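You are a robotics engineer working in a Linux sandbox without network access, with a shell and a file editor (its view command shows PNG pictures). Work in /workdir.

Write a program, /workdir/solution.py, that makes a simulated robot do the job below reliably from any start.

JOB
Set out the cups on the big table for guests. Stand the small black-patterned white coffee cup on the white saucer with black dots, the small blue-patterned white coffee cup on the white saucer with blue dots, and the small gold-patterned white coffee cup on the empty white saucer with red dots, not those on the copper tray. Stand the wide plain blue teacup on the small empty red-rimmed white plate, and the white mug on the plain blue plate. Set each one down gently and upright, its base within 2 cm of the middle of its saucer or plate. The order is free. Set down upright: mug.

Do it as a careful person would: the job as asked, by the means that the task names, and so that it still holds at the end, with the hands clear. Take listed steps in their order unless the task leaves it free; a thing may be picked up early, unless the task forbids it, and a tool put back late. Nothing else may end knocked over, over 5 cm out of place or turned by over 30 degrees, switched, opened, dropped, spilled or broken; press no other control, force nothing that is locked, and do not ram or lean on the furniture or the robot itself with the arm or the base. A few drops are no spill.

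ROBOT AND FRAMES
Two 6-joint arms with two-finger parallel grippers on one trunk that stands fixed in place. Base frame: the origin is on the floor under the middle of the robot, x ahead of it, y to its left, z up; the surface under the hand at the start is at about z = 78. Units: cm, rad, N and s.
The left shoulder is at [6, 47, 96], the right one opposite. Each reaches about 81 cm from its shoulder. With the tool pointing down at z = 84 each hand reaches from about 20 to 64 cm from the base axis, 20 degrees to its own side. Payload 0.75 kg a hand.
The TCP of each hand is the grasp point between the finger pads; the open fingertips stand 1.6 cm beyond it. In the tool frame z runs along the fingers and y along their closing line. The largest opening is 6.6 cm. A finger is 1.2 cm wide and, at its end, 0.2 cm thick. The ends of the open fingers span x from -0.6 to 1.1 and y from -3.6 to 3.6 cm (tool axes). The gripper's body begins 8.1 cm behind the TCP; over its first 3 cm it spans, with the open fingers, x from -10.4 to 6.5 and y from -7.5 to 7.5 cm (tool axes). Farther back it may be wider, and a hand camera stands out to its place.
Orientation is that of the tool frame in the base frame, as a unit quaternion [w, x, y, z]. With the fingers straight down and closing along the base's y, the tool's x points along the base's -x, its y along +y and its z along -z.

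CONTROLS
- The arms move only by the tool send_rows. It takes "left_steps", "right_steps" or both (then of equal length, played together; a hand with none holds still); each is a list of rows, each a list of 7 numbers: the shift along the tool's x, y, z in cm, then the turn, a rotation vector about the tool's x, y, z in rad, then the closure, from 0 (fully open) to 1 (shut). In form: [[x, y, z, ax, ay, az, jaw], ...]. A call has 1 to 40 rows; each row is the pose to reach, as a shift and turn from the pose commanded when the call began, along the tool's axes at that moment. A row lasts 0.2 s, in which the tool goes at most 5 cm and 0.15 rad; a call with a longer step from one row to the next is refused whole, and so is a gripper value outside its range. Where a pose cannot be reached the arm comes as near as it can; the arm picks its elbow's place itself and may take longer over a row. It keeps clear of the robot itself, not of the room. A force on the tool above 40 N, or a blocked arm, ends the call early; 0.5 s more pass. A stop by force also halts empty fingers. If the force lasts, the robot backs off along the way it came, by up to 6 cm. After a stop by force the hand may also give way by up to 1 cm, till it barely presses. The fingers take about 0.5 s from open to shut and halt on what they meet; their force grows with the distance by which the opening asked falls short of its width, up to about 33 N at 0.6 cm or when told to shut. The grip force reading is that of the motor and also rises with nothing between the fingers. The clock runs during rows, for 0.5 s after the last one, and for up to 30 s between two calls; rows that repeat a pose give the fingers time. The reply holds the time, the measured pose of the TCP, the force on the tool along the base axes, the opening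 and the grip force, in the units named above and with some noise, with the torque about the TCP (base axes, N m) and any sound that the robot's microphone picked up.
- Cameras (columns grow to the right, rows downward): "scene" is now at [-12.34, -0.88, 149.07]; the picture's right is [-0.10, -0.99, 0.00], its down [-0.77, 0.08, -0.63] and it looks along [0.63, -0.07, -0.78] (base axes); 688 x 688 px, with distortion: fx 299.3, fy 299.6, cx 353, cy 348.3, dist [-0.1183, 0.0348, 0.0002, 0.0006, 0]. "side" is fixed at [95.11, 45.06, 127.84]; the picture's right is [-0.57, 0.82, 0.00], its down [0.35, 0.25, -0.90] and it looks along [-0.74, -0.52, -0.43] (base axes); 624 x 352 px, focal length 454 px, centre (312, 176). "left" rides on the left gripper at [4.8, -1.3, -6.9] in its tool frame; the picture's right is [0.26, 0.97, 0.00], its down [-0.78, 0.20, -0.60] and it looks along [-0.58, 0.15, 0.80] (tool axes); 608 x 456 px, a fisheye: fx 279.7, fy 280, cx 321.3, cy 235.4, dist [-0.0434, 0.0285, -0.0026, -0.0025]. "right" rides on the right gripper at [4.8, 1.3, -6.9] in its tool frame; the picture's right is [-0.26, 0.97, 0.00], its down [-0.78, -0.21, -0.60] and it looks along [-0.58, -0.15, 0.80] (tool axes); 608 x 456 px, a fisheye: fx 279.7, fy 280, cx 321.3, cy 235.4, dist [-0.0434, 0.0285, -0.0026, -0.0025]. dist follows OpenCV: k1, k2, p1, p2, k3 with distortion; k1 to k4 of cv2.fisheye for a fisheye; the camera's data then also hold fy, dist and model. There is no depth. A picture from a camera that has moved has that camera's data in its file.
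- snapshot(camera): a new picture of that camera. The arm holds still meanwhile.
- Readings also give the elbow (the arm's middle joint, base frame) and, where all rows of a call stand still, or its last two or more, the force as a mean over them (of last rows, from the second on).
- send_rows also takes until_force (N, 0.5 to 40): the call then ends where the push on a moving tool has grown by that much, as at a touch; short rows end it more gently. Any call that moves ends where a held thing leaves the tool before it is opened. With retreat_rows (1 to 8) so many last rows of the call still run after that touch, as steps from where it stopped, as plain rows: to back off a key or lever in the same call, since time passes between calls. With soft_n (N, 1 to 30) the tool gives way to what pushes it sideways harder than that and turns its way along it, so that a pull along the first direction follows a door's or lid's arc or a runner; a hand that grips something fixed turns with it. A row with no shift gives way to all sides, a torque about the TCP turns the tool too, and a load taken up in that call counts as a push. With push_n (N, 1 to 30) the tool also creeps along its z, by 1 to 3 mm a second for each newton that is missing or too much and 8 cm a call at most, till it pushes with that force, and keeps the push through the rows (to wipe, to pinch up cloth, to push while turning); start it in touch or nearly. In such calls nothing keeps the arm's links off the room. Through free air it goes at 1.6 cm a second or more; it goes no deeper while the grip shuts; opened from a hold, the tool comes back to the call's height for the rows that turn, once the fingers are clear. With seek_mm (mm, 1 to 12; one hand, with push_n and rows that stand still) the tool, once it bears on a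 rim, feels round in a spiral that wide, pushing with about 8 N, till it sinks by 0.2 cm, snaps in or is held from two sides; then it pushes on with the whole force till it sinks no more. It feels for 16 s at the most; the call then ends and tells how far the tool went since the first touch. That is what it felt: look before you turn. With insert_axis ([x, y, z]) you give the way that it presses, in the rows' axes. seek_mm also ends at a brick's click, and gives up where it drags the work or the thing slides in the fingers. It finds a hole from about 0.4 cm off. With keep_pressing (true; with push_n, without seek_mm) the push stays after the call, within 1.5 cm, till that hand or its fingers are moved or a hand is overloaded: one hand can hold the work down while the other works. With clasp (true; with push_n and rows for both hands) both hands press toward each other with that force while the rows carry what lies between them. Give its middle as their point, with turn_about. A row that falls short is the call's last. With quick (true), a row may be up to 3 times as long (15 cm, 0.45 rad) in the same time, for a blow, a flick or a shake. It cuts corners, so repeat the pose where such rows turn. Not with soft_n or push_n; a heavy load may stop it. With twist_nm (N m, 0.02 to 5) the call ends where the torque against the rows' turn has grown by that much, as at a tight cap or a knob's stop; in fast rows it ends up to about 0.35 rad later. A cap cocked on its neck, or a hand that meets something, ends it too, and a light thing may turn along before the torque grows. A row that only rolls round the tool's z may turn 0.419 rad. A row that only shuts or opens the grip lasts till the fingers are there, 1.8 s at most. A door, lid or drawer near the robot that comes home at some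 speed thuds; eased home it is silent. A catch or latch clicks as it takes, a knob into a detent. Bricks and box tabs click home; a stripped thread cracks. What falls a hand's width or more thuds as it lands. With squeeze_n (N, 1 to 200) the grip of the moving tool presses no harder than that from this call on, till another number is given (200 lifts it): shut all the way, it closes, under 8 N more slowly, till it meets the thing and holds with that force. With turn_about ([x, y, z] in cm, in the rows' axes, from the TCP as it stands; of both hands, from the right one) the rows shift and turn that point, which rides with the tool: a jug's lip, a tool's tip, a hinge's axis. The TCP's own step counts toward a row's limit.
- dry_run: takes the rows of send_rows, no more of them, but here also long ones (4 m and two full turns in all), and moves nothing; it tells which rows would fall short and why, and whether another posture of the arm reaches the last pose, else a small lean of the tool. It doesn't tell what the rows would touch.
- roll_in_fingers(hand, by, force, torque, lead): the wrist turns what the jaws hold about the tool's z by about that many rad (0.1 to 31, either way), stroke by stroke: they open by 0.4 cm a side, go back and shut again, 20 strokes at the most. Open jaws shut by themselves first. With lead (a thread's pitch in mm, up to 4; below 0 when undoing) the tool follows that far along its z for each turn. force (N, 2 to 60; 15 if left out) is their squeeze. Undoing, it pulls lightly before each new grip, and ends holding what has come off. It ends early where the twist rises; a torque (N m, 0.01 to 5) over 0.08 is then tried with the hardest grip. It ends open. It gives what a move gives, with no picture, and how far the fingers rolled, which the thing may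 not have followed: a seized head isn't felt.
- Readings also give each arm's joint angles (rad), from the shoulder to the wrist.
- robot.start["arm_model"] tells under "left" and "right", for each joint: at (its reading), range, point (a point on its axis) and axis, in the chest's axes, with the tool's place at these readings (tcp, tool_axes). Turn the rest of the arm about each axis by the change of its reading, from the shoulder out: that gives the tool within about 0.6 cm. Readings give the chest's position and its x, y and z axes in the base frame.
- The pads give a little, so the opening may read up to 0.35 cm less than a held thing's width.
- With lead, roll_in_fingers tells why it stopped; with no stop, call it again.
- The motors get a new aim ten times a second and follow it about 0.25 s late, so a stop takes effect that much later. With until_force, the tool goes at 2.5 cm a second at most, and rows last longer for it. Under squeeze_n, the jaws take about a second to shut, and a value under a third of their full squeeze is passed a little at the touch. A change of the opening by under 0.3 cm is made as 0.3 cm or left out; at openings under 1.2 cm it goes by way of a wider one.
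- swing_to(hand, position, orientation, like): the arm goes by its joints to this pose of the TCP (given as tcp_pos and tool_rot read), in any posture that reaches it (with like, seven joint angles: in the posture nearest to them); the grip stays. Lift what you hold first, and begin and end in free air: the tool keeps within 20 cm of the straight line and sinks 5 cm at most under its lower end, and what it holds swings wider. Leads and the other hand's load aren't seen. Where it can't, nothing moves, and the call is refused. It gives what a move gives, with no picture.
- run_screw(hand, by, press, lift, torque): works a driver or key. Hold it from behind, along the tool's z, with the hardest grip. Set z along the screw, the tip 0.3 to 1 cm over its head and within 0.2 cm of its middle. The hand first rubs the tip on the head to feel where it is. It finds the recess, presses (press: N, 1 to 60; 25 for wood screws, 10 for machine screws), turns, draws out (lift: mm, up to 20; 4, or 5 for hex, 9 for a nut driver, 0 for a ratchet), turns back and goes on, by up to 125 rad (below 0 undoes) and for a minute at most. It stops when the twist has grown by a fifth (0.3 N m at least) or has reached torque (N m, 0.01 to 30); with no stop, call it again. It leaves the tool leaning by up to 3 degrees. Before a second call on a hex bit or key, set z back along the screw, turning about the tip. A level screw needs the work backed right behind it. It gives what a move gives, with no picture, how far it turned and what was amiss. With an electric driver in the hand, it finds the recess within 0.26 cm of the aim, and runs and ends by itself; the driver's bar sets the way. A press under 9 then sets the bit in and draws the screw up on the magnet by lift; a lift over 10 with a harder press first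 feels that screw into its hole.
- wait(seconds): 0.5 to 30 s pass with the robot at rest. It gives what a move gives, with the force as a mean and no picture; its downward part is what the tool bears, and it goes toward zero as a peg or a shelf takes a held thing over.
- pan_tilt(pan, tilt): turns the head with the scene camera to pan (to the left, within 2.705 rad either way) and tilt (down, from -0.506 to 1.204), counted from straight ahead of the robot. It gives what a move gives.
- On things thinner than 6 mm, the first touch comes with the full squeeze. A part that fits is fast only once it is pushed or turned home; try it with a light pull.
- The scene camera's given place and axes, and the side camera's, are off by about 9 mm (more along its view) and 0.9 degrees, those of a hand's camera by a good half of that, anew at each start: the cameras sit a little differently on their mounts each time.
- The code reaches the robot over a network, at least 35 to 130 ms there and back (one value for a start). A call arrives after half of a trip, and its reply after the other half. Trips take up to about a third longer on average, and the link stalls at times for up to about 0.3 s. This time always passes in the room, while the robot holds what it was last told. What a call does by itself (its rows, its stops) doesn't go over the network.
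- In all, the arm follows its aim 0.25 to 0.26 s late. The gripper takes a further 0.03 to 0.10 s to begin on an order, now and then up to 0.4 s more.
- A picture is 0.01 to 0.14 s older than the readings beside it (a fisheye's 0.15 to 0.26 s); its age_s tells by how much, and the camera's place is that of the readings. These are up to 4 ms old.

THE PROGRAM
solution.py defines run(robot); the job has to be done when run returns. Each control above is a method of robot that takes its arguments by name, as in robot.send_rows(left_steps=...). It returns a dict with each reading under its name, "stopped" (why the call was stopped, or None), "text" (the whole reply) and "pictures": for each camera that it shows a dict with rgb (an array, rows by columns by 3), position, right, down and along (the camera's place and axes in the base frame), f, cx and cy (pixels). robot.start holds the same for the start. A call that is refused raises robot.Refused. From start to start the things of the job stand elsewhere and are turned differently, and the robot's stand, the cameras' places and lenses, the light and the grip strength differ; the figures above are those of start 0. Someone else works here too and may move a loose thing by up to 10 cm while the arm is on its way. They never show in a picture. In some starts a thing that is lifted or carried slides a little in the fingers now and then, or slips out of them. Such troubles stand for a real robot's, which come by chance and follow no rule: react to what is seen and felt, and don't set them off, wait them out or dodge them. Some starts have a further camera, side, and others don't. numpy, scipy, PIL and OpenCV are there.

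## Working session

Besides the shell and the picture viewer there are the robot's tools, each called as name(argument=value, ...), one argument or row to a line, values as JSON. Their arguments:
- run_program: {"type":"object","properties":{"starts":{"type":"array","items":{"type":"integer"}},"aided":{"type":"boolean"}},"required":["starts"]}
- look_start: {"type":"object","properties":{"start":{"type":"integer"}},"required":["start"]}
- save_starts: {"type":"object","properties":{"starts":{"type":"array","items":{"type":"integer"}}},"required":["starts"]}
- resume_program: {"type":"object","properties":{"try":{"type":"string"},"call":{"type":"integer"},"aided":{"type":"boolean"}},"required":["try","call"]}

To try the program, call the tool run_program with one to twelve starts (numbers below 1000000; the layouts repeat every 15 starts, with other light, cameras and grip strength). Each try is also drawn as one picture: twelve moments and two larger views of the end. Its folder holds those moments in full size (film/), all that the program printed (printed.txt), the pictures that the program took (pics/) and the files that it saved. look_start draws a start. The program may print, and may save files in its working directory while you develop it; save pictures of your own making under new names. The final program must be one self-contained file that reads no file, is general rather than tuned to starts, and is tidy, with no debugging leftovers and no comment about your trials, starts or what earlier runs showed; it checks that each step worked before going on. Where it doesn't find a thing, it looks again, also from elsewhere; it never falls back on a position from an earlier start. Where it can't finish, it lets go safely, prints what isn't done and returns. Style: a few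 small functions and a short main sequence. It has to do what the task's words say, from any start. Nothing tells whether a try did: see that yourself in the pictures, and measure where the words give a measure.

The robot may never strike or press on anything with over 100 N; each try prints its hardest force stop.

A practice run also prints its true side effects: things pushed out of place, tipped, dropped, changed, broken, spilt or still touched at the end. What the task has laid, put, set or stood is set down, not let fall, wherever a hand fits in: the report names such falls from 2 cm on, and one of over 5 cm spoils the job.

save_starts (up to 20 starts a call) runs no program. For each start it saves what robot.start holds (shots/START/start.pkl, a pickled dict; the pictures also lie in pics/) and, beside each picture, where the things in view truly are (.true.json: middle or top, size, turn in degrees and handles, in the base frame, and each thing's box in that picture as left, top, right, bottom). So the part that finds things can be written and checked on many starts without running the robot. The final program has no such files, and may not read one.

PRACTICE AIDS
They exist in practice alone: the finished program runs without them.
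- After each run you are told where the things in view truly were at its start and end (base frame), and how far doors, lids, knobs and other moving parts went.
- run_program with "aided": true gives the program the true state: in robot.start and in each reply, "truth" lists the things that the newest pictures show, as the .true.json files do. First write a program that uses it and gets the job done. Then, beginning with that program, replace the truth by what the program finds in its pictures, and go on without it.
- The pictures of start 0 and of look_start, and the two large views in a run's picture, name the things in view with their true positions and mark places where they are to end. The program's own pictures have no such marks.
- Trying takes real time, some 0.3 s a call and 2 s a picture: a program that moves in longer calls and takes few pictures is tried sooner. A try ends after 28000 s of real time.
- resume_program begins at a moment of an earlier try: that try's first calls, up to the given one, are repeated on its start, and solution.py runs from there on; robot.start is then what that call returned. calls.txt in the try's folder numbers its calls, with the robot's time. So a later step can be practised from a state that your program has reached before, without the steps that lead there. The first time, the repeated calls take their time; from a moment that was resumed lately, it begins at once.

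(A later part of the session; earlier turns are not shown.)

```bash
cd /workdir; wc -l src/* dev/tail.py solution.py; cat src/a_head.py src/b_vision.py
```

```text
   163 src/a_head.py
   197 src/b_vision.py
   121 src/c_table.py
   174 src/d_arm.py
   116 src/e_plan.py
   191 src/f_steps.py
    82 dev/tail.py
  1064 solution.py
  2108 total
"""Stand five cups on their saucers and plates.

The head camera maps the table, a hand camera guides the last centimetres.
Each cup is pinched by its wall, carried low and lowered until it touches.
Units: cm, rad, N; all places are in the base frame.
"""
import itertools
from dataclasses import dataclass, field, replace

import cv2
import numpy as np
from scipy.spatial.transform import Rotation

TABLE_Z = 78.0
UP = np.array([0.0, 0.0, 1.0])
ROUND = np.linspace(0, 2 * np.pi, 48, endpoint=False)
WHITE, BLUE = -0.55, -1.6       # log(red / blue) of a glaze, relative to the table's wood


@dataclass(frozen=True)
class Shape:
    profile: tuple              # (radius, height) of the outside, from foot to rim
    tone: float = WHITE
    wall: float = 0.0           # from the rim's outer edge to the next line inside it
    handle: tuple = ()          # cups: (radius, height) along the handle
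    bite: float = 0.0           # cups: how far the fingertips reach below the rim
    flare: float = 0.0          # cups: slope of the wall over that stretch
    well: float = 0.0           # dishes: height of the floor

    @property
    def is_cup(self):
        return bool(self.handle)

    @property
    def radius(self):
        return self.profile[-1][0]

    @property
    def height(self):
        return self.profile[-1][1]


COFFEE_CUP = Shape(((1.65, 0), (2.5, 1.6), (2.8, 2.4), (2.88, 5.2)), wall=0.25, bite=2.6, flare=0.02,
                   handle=((3.0, 4.5), (4.0, 4.5), (4.35, 4.0), (4.35, 2.7), (3.9, 2.2), (2.9, 2.1)))
TEACUP = Shape(((1.9, 0), (2.75, 1), (3.55, 2), (4.0, 3), (4.25, 4.5), (4.4, 6.2)), BLUE, wall=0.2, bite=2.9, flare=0.12,
               handle=((4.5, 5.2), (6.0, 5.2), (6.6, 4.2), (5.8, 2.9), (4.0, 2.6)))
MUG = Shape(((3.0, 0), (3.19, 8.5)), wall=0.41, bite=3.0, flare=0.02,
            handle=((3.4, 7.3), (5.6, 7.3), (6.1, 6.7), (6.1, 3.6), (5.6, 3.0), (3.3, 2.8)))
SAUCER = Shape(((5.07, 1.6),), well=0.5)
WHITE_PLATE = Shape(((7.45, 2.1),), wall=0.5, well=0.7)
BLUE_PLATE = Shape(((8.15, 2.1),), BLUE, wall=0.45, well=0.7)

# name: (shape, hue of the printed pattern: below 0 cold, above 0 warm)
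THINGS = {
    "mug": (MUG, 0),
    "teacup": (TEACUP, 0),
    "black cup": (COFFEE_CUP, 0.06),
    "blue cup": (COFFEE_CUP, -0.09),
    "gold cup": (COFFEE_CUP, 0.24),
    "blue plate": (BLUE_PLATE, 0),
    "red-rimmed plate": (WHITE_PLATE, 0),
    "black-dotted saucer": (SAUCER, 0.02),
    "blue-dotted saucer": (SAUCER, -0.16),
    "red-dotted saucer": (SAUCER, 0.2),
}
JOBS = {
    "black cup": "black-dotted saucer",
    "mug": "blue plate",
    "teacup": "red-rimmed plate",
    "blue cup": "blue-dotted saucer",
    "gold cup": "red-dotted saucer",
}


class Trouble(Exception):
    """A step did not work out; the job is taken up again after a fresh look."""


# ---------------------------------------------------------------- geometry

def turn(rotvec):
    return Rotation.from_rotvec(rotvec).as_matrix()


def rotvec(matrix):
    return Rotation.from_matrix(matrix).as_rotvec()


def unit(v):
    return v / (np.linalg.norm(v, axis=-1, keepdims=True) + 1e-12)


def heading(angle):
    return np.stack([np.cos(angle), np.sin(angle), np.zeros_like(angle)], -1)


def bearing(v):
    return np.arctan2(v[1], v[0])


def apart(a, b):
    """Distance over the table."""
    return np.linalg.norm((np.asarray(a) - b)[..., :2], axis=-1)


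def upright_to(axis):
    """The shortest rotation that takes the vertical to this axis."""
    return turn(unit(np.cross(UP, axis)) * np.arccos(np.clip(axis[2], -1, 1)))


def along(corners, count):
    """Evenly spaced points on a polyline, and its direction at each."""
    corners = np.asarray(corners, float)
    steps = np.diff(corners, axis=0)
    reach = np.r_[0, np.cumsum(np.linalg.norm(steps, axis=1))]
    at = (np.arange(count) + 0.5) / count * reach[-1]
    k = np.searchsorted(reach, at) - 1
    return corners[k] + unit(steps[k]) * (at - reach[k])[:, None], unit(steps[k])


@dataclass
class Thing:
    """A cup or dish as it was seen."""
    shape: Shape
    base: np.ndarray
    axis: np.ndarray = field(default_factory=UP.copy)
    handle: np.ndarray = field(default_factory=lambda: np.zeros(3))     # the way that it points
    score: float = 0.0
    hue: float = 0.0

    @property
    def rim(self):
        return self.base + self.axis * self.shape.height

    @property
    def floor(self):
        return self.base + UP * self.shape.well

    @property
    def fallen(self):
        return self.axis[2] < np.cos(0.25)

    @property
    def middle(self):
        return self.base + self.axis * self.shape.height / 2

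    def ring(self, radius, height, angles=ROUND):
        return self.base + (heading(angles) * radius + UP * height) @ upright_to(self.axis).T

    def body(self):
        return np.vstack([self.ring(r, z) for r, z in self.shape.profile])

    def lowest_z(self):
        return self.body()[:, 2].min()

    def handle_line(self):
        return self.base + np.array(self.shape.handle) @ [self.handle, self.axis]

    def in_tool(self, place, tool):
        return replace(self, base=(self.base - place) @ tool, axis=self.axis @ tool, handle=self.handle @ tool)

    def in_base(self, place, tool):
        return replace(self, base=place + tool @ self.base, axis=tool @ self.axis, handle=tool @ self.handle)

# ---------------------------------------------------------------- pictures

class View:
    """A picture with its camera's pose, its edge directions and its colour tones."""

    def __init__(self, picture):
        self.lens = picture
        self.position = np.array(picture["position"], float)
        self.axes = np.array([picture["right"], picture["down"], picture["along"]], float)
        self.rgb = cv2.GaussianBlur(picture["rgb"].astype(np.float32), (0, 0), 0.6)
        red, green, blue = cv2.split(self.rgb)
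        light = self.rgb.mean(2)
        tone = np.log((red + 5) / (blue + 5))
        wood = (tone > 0.3) & (light > 50)
        self.tone = tone - np.median(tone[wood])
        self.light = light / np.median(light[wood])
        channels = np.dstack([light, 1.5 * (red - blue), 1.5 * (red - green)])
        gx, gy = (cv2.Sobel(channels, cv2.CV_32F, *d) / 8 for d in ((1, 0), (0, 1)))
        xx, yy, xy = (gx * gx).sum(2), (gy * gy).sum(2), (gx * gy).sum(2)
        size = np.sqrt(xx + yy) + 1e-6
        floor = 0.1 * cv2.GaussianBlur(light, (0, 0), 6) + 1.5
        edges = np.dstack([yy - xx, -2 * xy]) / (size * (size + floor))[..., None]
        per_cm = picture["f"] / max(self.position[2] - TABLE_Z, 14)
        self.edges = [cv2.GaussianBlur(edges, (0, 0), per_cm * blur) for blur in (0.25, 0.12, 0.06, 0.02)]
        self.shown = np.ones_like(light)

    def project(self, points):
        lens, k = self.lens, self.lens["dist"]
        x, y, z = np.moveaxis((points - self.position) @ self.axes.T, -1, 0)
        if lens["model"] == "fisheye":
            r = np.hypot(x, y) + 1e-9
            angle = np.arctan2(r, z)
            scale = angle * np.polyval([k[3], k[2], k[1], k[0], 1], angle * angle) / r
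            u, v = x * scale, y * scale
        else:
            x, y = x / z, y / z
            r2 = x * x + y * y
            scale = np.polyval([k[4], k[1], k[0], 1], r2)
            u = x * scale + 2 * k[2] * x * y + k[3] * (r2 + 2 * x * x)
            v = y * scale + 2 * k[3] * x * y + k[2] * (r2 + 2 * y * y)
        return np.stack([u * lens["f"] + lens["cx"], v * lens["fy"] + lens["cy"]], -1)

    def sample(self, image, points):
        pixels = self.project(points).astype(np.float32)
        values = cv2.remap(image, pixels.reshape(-1, *pixels.shape[-2:]), None, cv2.INTER_LINEAR)
        return values.reshape(pixels.shape[:-1] + image.shape[2:])

    def hide(self, points):
        """Ignore the part of the picture that a thing with these corners covers."""
        hull = cv2.convexHull(np.int32(self.project(points)))
        cv2.fillConvexPoly(self.shown, hull, 0)
        cv2.polylines(self.shown, [hull], True, 0, 12)

    def edge_score(self, points, directions, level=3):
        """How well the picture's edges run along these points: 0 not at all, about 0.7 at best."""
        du, dv = np.moveaxis(unit(self.project(points + 0.05 * directions) - self.project(points)), -1, 0)
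        edges = self.sample(self.edges[level], points)
        shown = self.sample(self.shown, points)
        match = edges[..., 0] * (du * du - dv * dv) + edges[..., 1] * 2 * du * dv
        return (match * shown).mean(-1) / np.maximum(shown.mean(-1), 0.4)


def best_fit(score, spread, count=150):
    """Maximise score(changes, level) by sampling, from blurred edges to sharp ones."""
    rng = np.random.default_rng(0)
    mean, cov = np.zeros(len(spread)), np.diag(np.square(spread))
    for step in range(12):
        trials = rng.multivariate_normal(mean, cov, count)
        best = trials[np.argsort(-score(trials, step // 3))[:count // 10]]
        cov = 0.35 * cov + 0.65 * (best - mean).T @ (best - mean) / len(best)
        mean = best.mean(0)
    return mean, score(mean[None], 3)[0]


def outline(thing, eye):
    """Points and directions of the lines round the end that faces the eye and, for a cup, of its silhouette."""
    shape = thing.shape
    rim = {(shape.radius - inset, shape.height) for inset in (0, shape.wall)}
    lines = [thing.ring(*ring, np.r_[ROUND, 0]) for ring in (rim if (eye - thing.rim) @ thing.axis > 0 else ())]
    if (eye - thing.base) @ thing.axis < 0:
        lines.append(thing.ring(*shape.profile[0], np.r_[ROUND, 0]))
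    if shape.is_cup:
        body = thing.body()
        rays = (body - eye) @ upright_to(unit(body.mean(0) - eye))
        hull = cv2.convexHull(np.float32(rays[:, :2] / rays[:, 2:]), returnPoints=False)[:, 0]
        lines.append(body[np.r_[hull, hull[0]]])
    return [np.vstack(part) for part in zip(*(along(line, len(ROUND)) for line in lines))]


def fit(views, thing, spread, doubt):
    """Shift a thing (x, y, z) and tip it (two ways) until its outline lies on the edges; doubt prices each change."""
    outlines = [(view, *outline(thing, view.position)) for view in views]
    hinges = upright_to(thing.axis).T[:2]

    def score(changes, level):
        turns, rims = turn(changes[:, 3:] @ hinges).transpose(0, 2, 1), thing.rim + changes[:, None, :3]
        scores = [view.edge_score((points - thing.rim) @ turns + rims, directions @ turns, level)
                  for view, points, directions in outlines]
        return np.mean(scores, 0) - changes ** 2 @ np.array(doubt)

    change, value = best_fit(score, spread, 400 if spread[3] else 150)
    axis = turn(change[3:] @ hinges) @ thing.axis
    return replace(thing, base=thing.rim + change[:3] - axis * thing.shape.height, axis=axis, score=value)


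def glazed(view, shape, points):
    return np.abs(view.sample(view.tone, points) - shape.tone) < 0.25 * abs(shape.tone) + 0.2


def glaze_match(view, thing):
    """The share of a thing's visible outside that has its glaze's colour."""
    shape = thing.shape
    if shape.is_cup:
        angles = bearing(view.position - thing.base) + np.linspace(-1, 1, 24)
        points = thing.ring(0.97 * shape.radius, 0.7 * shape.height, angles)
    else:
        points = thing.ring(shape.radius - 1.6, shape.height - 0.4)
    return np.mean(glazed(view, shape, points) & (view.sample(view.light, points) > 0.55))


def saucer_print(view, thing):
    """How much red, green and blue the six dots of a saucer take from its white."""
    angles = np.linspace(0, 2 * np.pi, 144, endpoint=False)
    ring = np.log(view.sample(view.rgb, thing.ring(4.0, 1.2, angles)) + 5)
    ink = np.median((np.minimum(np.roll(ring, 8, 0), np.roll(ring, -8, 0)) - ring).reshape(6, -1, 3), 0)
    return ink[ink.sum(1).argmax()]


def cup_print(view, thing):
    """How much red, green and blue the flowers on a coffee cup take from its white."""
    angles = bearing(view.position - thing.base) + np.linspace(-0.8, 0.8, 41)
    left, middle, right = (np.log(view.sample(view.rgb, thing.ring(2.8, 3.4, angles + step)) + 5) for step in (-0.28, 0, 0.28))
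    darkest = np.argsort((middle - np.minimum(left, right)).sum(1))[:7]
    return ((left + right) / 2 - middle)[darkest].mean(0)


def find_handle(view, cup):
    """The direction in which glaze shows with wood on both its sides; the known one breaks ties."""
    line = along(cup.shape.handle, 20)[0]
    points = np.array([[cup.ring(r, z, ROUND + step) for r, z in line] for step in (-0.3, 0, 0.3)])
    left, middle, right = np.clip(view.sample(view.tone, points) / cup.shape.tone, 0, 1)
    lit = view.sample(view.light, points[1]) > (0.55 if cup.shape.tone == WHITE else 0.1)
    evidence = np.maximum(middle * lit - np.maximum(left, right), 0) - np.maximum(1 - 2 * middle, 0)
    votes = (evidence * view.sample(view.shown, points[1])).mean(0)
    return heading(ROUND[np.argmax(votes + 0.2 * heading(ROUND) @ cup.handle)])


def find(view, shape, low, high, count, base_z=TABLE_Z, slack=0.0):
    """The best places, within a rectangle of the table, for an upright thing of this shape."""
    xs, ys = np.arange(low[0], high[0], 0.5), np.arange(low[1], high[1], 0.5)
    grid = np.stack(np.meshgrid(xs, ys, [base_z], indexing="ij"), -1)[:, :, 0]
    rim = heading(ROUND) * (shape.radius - shape.wall / 2) + UP * shape.height
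    scores = view.edge_score(grid[:, :, None] + rim, heading(ROUND + np.pi / 2), 0).astype(np.float32)
    peaks = scores >= cv2.dilate(scores, np.ones((7, 7)))
    places = grid[peaks][np.argsort(-scores[peaks])[:count]]
    found = [fit([view], Thing(shape, place), (0.4, 0.4, slack, 0, 0), (0, 0, 0.1, 0, 0)) for place in places]
    return sorted(found, key=lambda thing: -thing.score)


def track(view, thing):
    """The thing's exact place if it is still about where it was, or else None."""
    if thing.fallen:
        found = fit([view], thing, (0.5, 0.5, 0.4, 0.06, 0.06), (0.01, 0.01, 0.03, 1, 1))
    else:
        found = find(view, thing.shape, thing.base - 2.5, thing.base + 3, 2, thing.base[2], slack=0.3)[0]
    return replace(found, handle=thing.handle) if found.score > 0.35 and apart(found.base, thing.base) < 2.5 else None


def weigh_pose(views, cup):
    """Give a cup in any pose the handle that fits best, and add to its score how well handle and glaze fit."""
    def glaze(points):
        return np.mean([(2 * glazed(view, cup.shape, points) - 1) * view.sample(view.shown, points) for view in views], (0, -1))

    line, slopes = along(cup.shape.handle, 20)
    frames = np.array([(way, cup.axis) for way in cup.ring(1, 0) - cup.base])
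    handles = cup.base + line @ frames
    votes = np.mean([view.edge_score(handles, slopes @ frames, 1) for view in views], 0) + 0.2 * glaze(handles)
    votes -= handles[..., 2].min(1) < TABLE_Z - 0.5
    filled = glaze(cup.middle + 0.8 * (cup.body() - cup.middle))
    return replace(cup, handle=frames[votes.argmax(), 0], score=cup.score + 0.3 * (votes.max() + filled - 1))


def find_in_any_pose(views, cup, reach):
    """The cup as it stands, leans or lies within reach of where it was."""
    steps = np.arange(-reach, reach + 0.1, 0.6)
    shifts, guesses = np.array(list(itertools.product(steps, steps, (0.3, 1.1)))), []
    for tilt, way in [(0, 0.0), *itertools.product((0.4, 0.8, 1.2, 1.5), ROUND[::2])]:
        guess = Thing(cup.shape, np.zeros(3), turn(tilt * heading(way)) @ UP)
        guess.base = np.r_[(cup.middle - guess.middle)[:2], TABLE_Z - guess.lowest_z()]
        outlines = [(view, *outline(guess, view.position)) for view in views]
        scores = sum(view.edge_score(points[::2] + shifts[:, None], directions[::2], 0) for view, points, directions in outlines)
        guesses.append(replace(guess, base=guess.base + shifts[scores.argmax()], score=scores.max()))
    found = sorted(guesses, key=lambda guess: -guess.score)[:10]
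    for spread in (0.15, 0.06):
        found = [fit(views, guess, (0.4, 0.4, 0.4, spread, spread), np.zeros(5)) for guess in found]
    return max((weigh_pose(views, guess) for guess in found), key=lambda guess: guess.score)
```

```bash
cd /workdir; cat src/c_table.py src/d_arm.py
```

```text
# ---------------------------------------------------------------- the map of the table

WORK_AREA = (17, -52), (60, 58)


def sightings(view, shape, dishes):
    """Things of this shape in the work area whose outline, glaze and print fit."""
    for thing in find(view, shape, *WORK_AREA, 9):
        for dish in dishes:
            if shape.is_cup and apart(thing.base, dish.base) < dish.shape.radius - 1:
                thing = fit([view], replace(thing, base=thing.base + UP * dish.shape.well), (0.4, 0.4, 0, 0, 0), np.zeros(5))
        if shape in (SAUCER, COFFEE_CUP):
            ink = (saucer_print if shape == SAUCER else cup_print)(view, thing)
            printed = ink.sum() > (0.3 if shape == SAUCER else 0.1)
            thing.hue = (ink[2] - ink[0]) / (np.abs(ink).sum() + 0.05) if printed else np.inf
        glaze = glaze_match(view, thing)
        if thing.score > (0.39 if shape.is_cup else 0.3) and glaze > 0.3:
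            yield replace(thing, score=thing.score - 0.15 * (1 - glaze))


def mismatch(name, thing, known):
    """Below 0 if a sighting may be the thing of this name, by shape, print and last known place."""
    shape, hue = THINGS[name]
    moved = apart(thing.base, known[name].base) if name in known else 0
    if thing.shape != shape or moved > 16:
        return 1
    return min(moved, 8) / 30 + min(5 * (thing.hue - hue) ** 2, 0.3) - thing.score


def overlap(a, b):
    return a.shape.is_cup == b.shape.is_cup and apart(a.base, b.base) < 0.8 * (a.shape.radius + b.shape.radius)


def recognise(view, names, known, fixed):
    """Share out these names among the sightings so that they fit best and no two things overlap."""
    dishes = [thing for thing in fixed if not thing.shape.is_cup]
    found = [thing for shape in {THINGS[name][0] for name in names} for thing in sightings(view, shape, dishes)]
    options = [[(cost, thing) for thing in found if (cost := mismatch(name, thing, known)) < 0] + [(0, None)] for name in names]
    for choice in sorted(itertools.product(*options), key=lambda choice: sum(cost for cost, _ in choice)):
        named = {name: thing for name, (_, thing) in zip(names, choice) if thing}
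        if not any(overlap(a, b) for a, b in itertools.combinations([*named.values(), *fixed], 2)):
            return named


class Table:
    """What stands where."""

    def __init__(self, robot, arms):
        self.robot, self.arms = robot, arms
        self.things = {}
        self.seen = set()               # the names that the last survey found
        self.placed = set()             # the cups that were set down on their dishes
        self.camera_error = np.zeros(3)

    def views(self):
        """Pictures from the head camera and then, if the hands are empty, from their cameras."""
        for pan in (0.0, 0.3, -0.3):
            self.robot.pan_tilt(pan=pan, tilt=0.95)
            view = View(self.robot.snapshot(camera="scene")["pictures"]["scene"])
            view.position -= self.camera_error
            yield view
        if not any(arm.holding for arm in self.arms):
            for arm, y in itertools.product(self.arms, (8, 32)):
                arm.go(np.array([26, y * arm.sign, TABLE_Z + 24]), DOWN)
                view = arm.look()
                arm.park()
                yield view

    def survey(self, wanted=THINGS):
        """Bring the map up to date, and look again from elsewhere while a wanted thing is missing."""
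        self.seen = set()
        for view in self.views():
            for group in (JOBS.values(), JOBS.keys()):
                missing = [name for name in group if name not in self.seen]
                for name, thing in recognise(view, missing, self.things, [self.things[name] for name in self.seen]).items():
                    if name in self.things and apart(self.things[name].base, thing.base) < 1.5:
                        thing.handle = self.things[name].handle
                    elif thing.shape.is_cup:
                        thing.handle = find_handle(view, thing)
                    self.things[name] = thing
                    self.seen.add(name)
            if self.seen >= set(wanted):
                break

    def is_set(self, cup):
        """Seen aslant, a dish seems half a centimetre nearer than it is, for its rim's thickness."""
        if cup not in self.placed or not self.seen >= {cup, JOBS[cup]}:
            return False
        dish = self.things[JOBS[cup]].base
        return apart(self.things[cup].base, dish + 0.5 * heading(bearing(dish))) < 1.5

    def obstacles(self, cup, with_body=False):
        """Upright cylinders (x, y, radius, top) for the other cups, or for this cup's handle too."""
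        rows = []
        for name in self.things.keys() & JOBS.keys():
            thing = self.things[name]
            if name != cup:
                rows.append([*thing.base[:2], thing.shape.radius, thing.rim[2]])
            if name != cup or with_body:
                rows += [[x, y, 0.5, z + 0.5] for x, y, z in thing.handle_line()[:3]]
        return np.array(rows + [[0, 0, 0, 0]])

    def ground(self):
        """The same for what only a leaning hand can meet: the dishes, the table and what stands behind the dishes."""
        dishes = [[*thing.base[:2], thing.shape.radius, thing.rim[2]] for thing in self.things.values() if not thing.shape.is_cup]
        return np.array(dishes + [[0, 0, 1000, TABLE_Z], [self.dish_row() + 1008, 0, 1000, TABLE_Z + 8]])

    def dish_row(self):
        return np.median([thing.base[0] for thing in self.things.values() if not thing.shape.is_cup])

    def free_spot(self, cup, wish):
        """A bare place for this cup in front of the dishes, as near as may be to the wished one."""
        front = min(self.things[name].base[0] for name in self.things.keys() & JOBS.keys())
        xs, ys = np.arange(max(front, STAND_X + 7), self.dish_row()), np.arange(-40, 41)
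        spots = np.array(list(itertools.product(xs, ys, [TABLE_Z])))
        others = [thing for name, thing in self.things.items() if name != cup]
        room = np.min([apart(spots, thing.base) - thing.shape.radius for thing in others], 0)
        crowding = np.maximum(self.things[cup].shape.radius + 4.5 - room, 0)
        return Thing(Shape(((0, 0),)), spots[np.argmin(apart(spots, wish) + 3 * crowding ** 2)])


# ---------------------------------------------------------------- the arms

JOINTS = [0, 1, 3, 4, 5, 6]
PLAY = np.array([0.003, 0.015, 0.008, 0.0025, 0.004, 0.004])    # what friction takes from each joint's aim
DOWN = np.diag([-1.0, 1.0, -1.0])
WRIST, ARM_LENGTH = 20.0, 60.6  # from the TCP back to the wrist, and from there to the shoulder
TRAVEL_Z = TABLE_Z + 14         # here the empty hand passes over every cup
STAND_X, STAND_Z = 17.3, 82.0   # front and top of the zone round the robot's own stand
OPEN, HALF_OPEN, SHUT = 0.0, 0.5, 1.0


def finger_corners(gap, side):
    levels = ((1.6, 0.3, -0.2, 0.7), (0.1, 0.8, -0.5, 1.1), (-1.4, 1.3, -0.8, 1.5), (-4.5, 4.2, -2.0, 2.0))
    return [(x, side * (gap / 2 + y), z) for z, thick, *xs in levels for x in xs for y in (0, thick)]


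def blend(first, last, shares):
    """Poses (places, orientations) part of the way from one pose to another."""
    shares = np.asarray(shares)[..., None]
    return first[0] + shares * (last[0] - first[0]), turn(shares * rotvec(last[1] @ first[1].T)) @ first[1]


class Arm:
    """One arm, with its pose corrected for the errors of its readings."""

    def __init__(self, robot, side):
        self.robot, self.side = robot, side
        self.sign = 1 if side == "left" else -1
        model, chest = robot.start["arm_model"][side], np.array(robot.start["chest position"])
        self.home = np.array(model["at"])[JOINTS]
        self.pivots = np.array(model["point"])[JOINTS] + chest
        self.hinges = unit(np.array(model["axis"])[JOINTS])
        self.home_pose = np.array(model["tcp"]) + chest, np.array(model["tool_axes"]).T
        self.shoulder = self.pivots[1]
        self.skew = np.eye(3)               # turns the orientation as read into the true one
        self.mount = np.zeros(3)            # how far the camera sits off its given place, in tool axes
        self.lead = np.zeros(6)             # the way that each joint moved last
        self.jaw = OPEN
        self.read(robot.start)

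    def read(self, reply):
        w, x, y, z = reply[self.side + "_tool_rot"]
        self.tool = self.skew @ Rotation.from_quat([x, y, z, w]).as_matrix()
        self.tcp = np.array(reply[self.side + "_tcp_pos"], float)
        self.joints = np.array(reply[self.side + "_joint angles"])[JOINTS]
        self.gap = reply[self.side + "_finger_gap"]
        self.support = reply[self.side + "_ft_force"][2]

    @property
    def pose(self):
        return self.tcp, self.tool

    @property
    def holding(self):
        return self.jaw == SHUT and self.gap > 0.08

    def forward(self, joints):
        """The TCP's place, its orientation and the Jacobian at these joint angles."""
        axes, shift, hinges, pivots = np.eye(3), np.zeros(3), [], []
        for hinge, pivot, swing in zip(self.hinges, self.pivots, turn(self.hinges * (joints - self.home)[:, None])):
            hinges.append(axes @ hinge)
            pivots.append(axes @ pivot + shift)
            axes, shift = axes @ swing, shift + axes @ (pivot - swing @ pivot)
        tcp = axes @ self.home_pose[0] + shift
        return tcp, axes @ self.home_pose[1], np.hstack([np.cross(hinges, tcp - pivots), hinges]).T

    def inverse(self, place, axes, joints):
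        for _ in range(5):
            tcp, now, jacobian = self.forward(joints)
            step = np.linalg.lstsq(jacobian, np.r_[place - tcp, rotvec(axes @ now.T)], rcond=None)[0]
            joints = joints + np.clip(step, -0.2, 0.2)
        if np.abs(step).max() > 0.01:
            raise Trouble("a place is out of reach")
        return joints

    def send(self, rows):
        try:
            reply = self.robot.send_rows(**{self.side + "_steps": np.array(rows, float).tolist()})
        except self.robot.Refused as refusal:
            raise Trouble(f"a move was refused: {refusal}")
        self.read(reply)
        if reply["stopped"]:
            self.lead = np.zeros(6)
            raise Trouble(reply["stopped"])

    def go(self, place, tool, step=2.5):
        """Move in a straight line, aiming each joint ahead by what its friction takes."""
        swing = np.linalg.norm(rotvec(tool @ self.tool.T))
        count = min(int(max(np.linalg.norm(place - self.tcp) / step, swing / 0.09)) + 1, 39)
        joints, lead, rows = self.joints, self.lead, []
        model_error = self.forward(joints)[0] - self.tcp
        origin, origin_axes, _ = self.forward(joints + PLAY * lead)
        for point, axes in zip(*blend(self.pose, (place, tool), np.arange(1, count + 1) / count)):
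            before, joints = joints, self.inverse(point + model_error, self.skew.T @ axes, joints)
            lead = np.clip(lead + (joints - before) / 0.002, -1, 1)
            aim, aim_axes, _ = self.forward(joints + PLAY * lead)
            rows.append([*(aim - origin) @ origin_axes, *rotvec(origin_axes.T @ aim_axes), self.jaw])
        self.lead = lead
        self.send(rows + rows[-1:])

    def grip(self, jaw):
        self.jaw = jaw
        self.send([[0, 0, 0, 0, 0, 0, jaw]] * 4)

    def touch_down(self, place, tool):
        """Sink over a place in small steps until something bears the hand; a stall alone may be the joints' play."""
        stalls = 0
        for _ in range(40):
            height = self.tcp[2]
            self.go(np.r_[place[:2], height - 0.4], tool, 0.21)
            stalls = stalls + 1 if height - self.tcp[2] < 0.15 else 0
            if stalls >= (1 if self.support > 7.5 else 3):
                return

    def park(self):
        """Take the hand straight up, and out of the head camera's view of the cups."""
        if self.tcp[2] < TRAVEL_Z - 1:
            self.go(np.r_[self.tcp[:2], TRAVEL_Z], self.tool, 1.0)
        self.go(np.array([23, 42 * self.sign, TABLE_Z + 22]), turn(-0.3 * self.sign * UP) @ DOWN)

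    def look(self):
        view = View(self.robot.snapshot(camera=self.side)["pictures"][self.side])
        view.position = self.tcp + self.skew @ (view.position - self.tcp) + self.tool @ self.mount
        view.axes = view.axes @ self.skew.T
        for side in (-1, 1):
            view.hide(self.tcp + np.array(finger_corners(self.gap, side)) @ self.tool.T)
        return view


def fit_mount(arm, view):
    """Where the camera really sits on the hand, from the edges of the open fingertips."""
    tip = np.array([(-0.73, 3.3, -1.4), (-0.2, 3.3, 1.6), (0.7, 3.3, 1.6), (0.7, 3.64, 1.6), (1.45, 4.55, -1.4)])
    edges = [along(tip[k:k + 2] * [1, side, 1], count) for side in (-1, 1) for k, count in ((0, 20), (1, 10), (3, 20))]
    points, directions = (np.vstack(part) @ arm.tool.T for part in zip(*edges))

    def score(changes, level):
        return view.edge_score(arm.tcp + points - (changes @ arm.tool.T)[:, None], directions, level)

    view.shown[:] = 1
    return best_fit(score, (0.4, 0.35, 0.55), 600)


def fit_skew(arm, view, things):
    """How the hand is really turned, and how far the map is off, from the outlines of all things."""
    outlines = [outline(thing, view.position) for thing in things if apart(thing.base, arm.tcp) < 30]
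    points, directions = (np.vstack(part)[::2] for part in zip(*outlines))

    def score(changes, level):
        turns = turn(changes[:, :3])
        return view.edge_score((points - changes[:, None, 3:] - arm.tcp) @ turns + arm.tcp, directions @ turns, level)

    change, value = best_fit(score, (0.05, 0.05, 0.05, 1.2, 1.2, 0.4), 2000)
    return turn(change[:3]), change[3:], value


def calibrate(arm, table):
    """Find the errors of the hand and its camera; return the error of the head camera's map."""
    middle = np.median([thing.base for name, thing in table.things.items() if name in JOBS], 0)
    fits = []
    for offset in ((-2, 10, 19), (0, 16, 22), (-3, 6, 16)):
        arm.go(middle * [1, 0, 1] + np.multiply(offset, [1, arm.sign, 1]), DOWN)
        view = arm.look()
        mount, mount_score = fit_mount(arm, view)
        view.position += arm.tool @ mount
        skew, map_error, score = fit_skew(arm, view, table.things.values())
        fits.append((min(score, 0.7 * mount_score), mount, skew, map_error))
        if fits[-1][0] > 0.28:
            break
    _, arm.mount, arm.skew, map_error = max(fits, key=lambda entry: entry[0])
    arm.tool = arm.skew @ arm.tool
    arm.park()
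    return map_error * [1, 1, 0]
```

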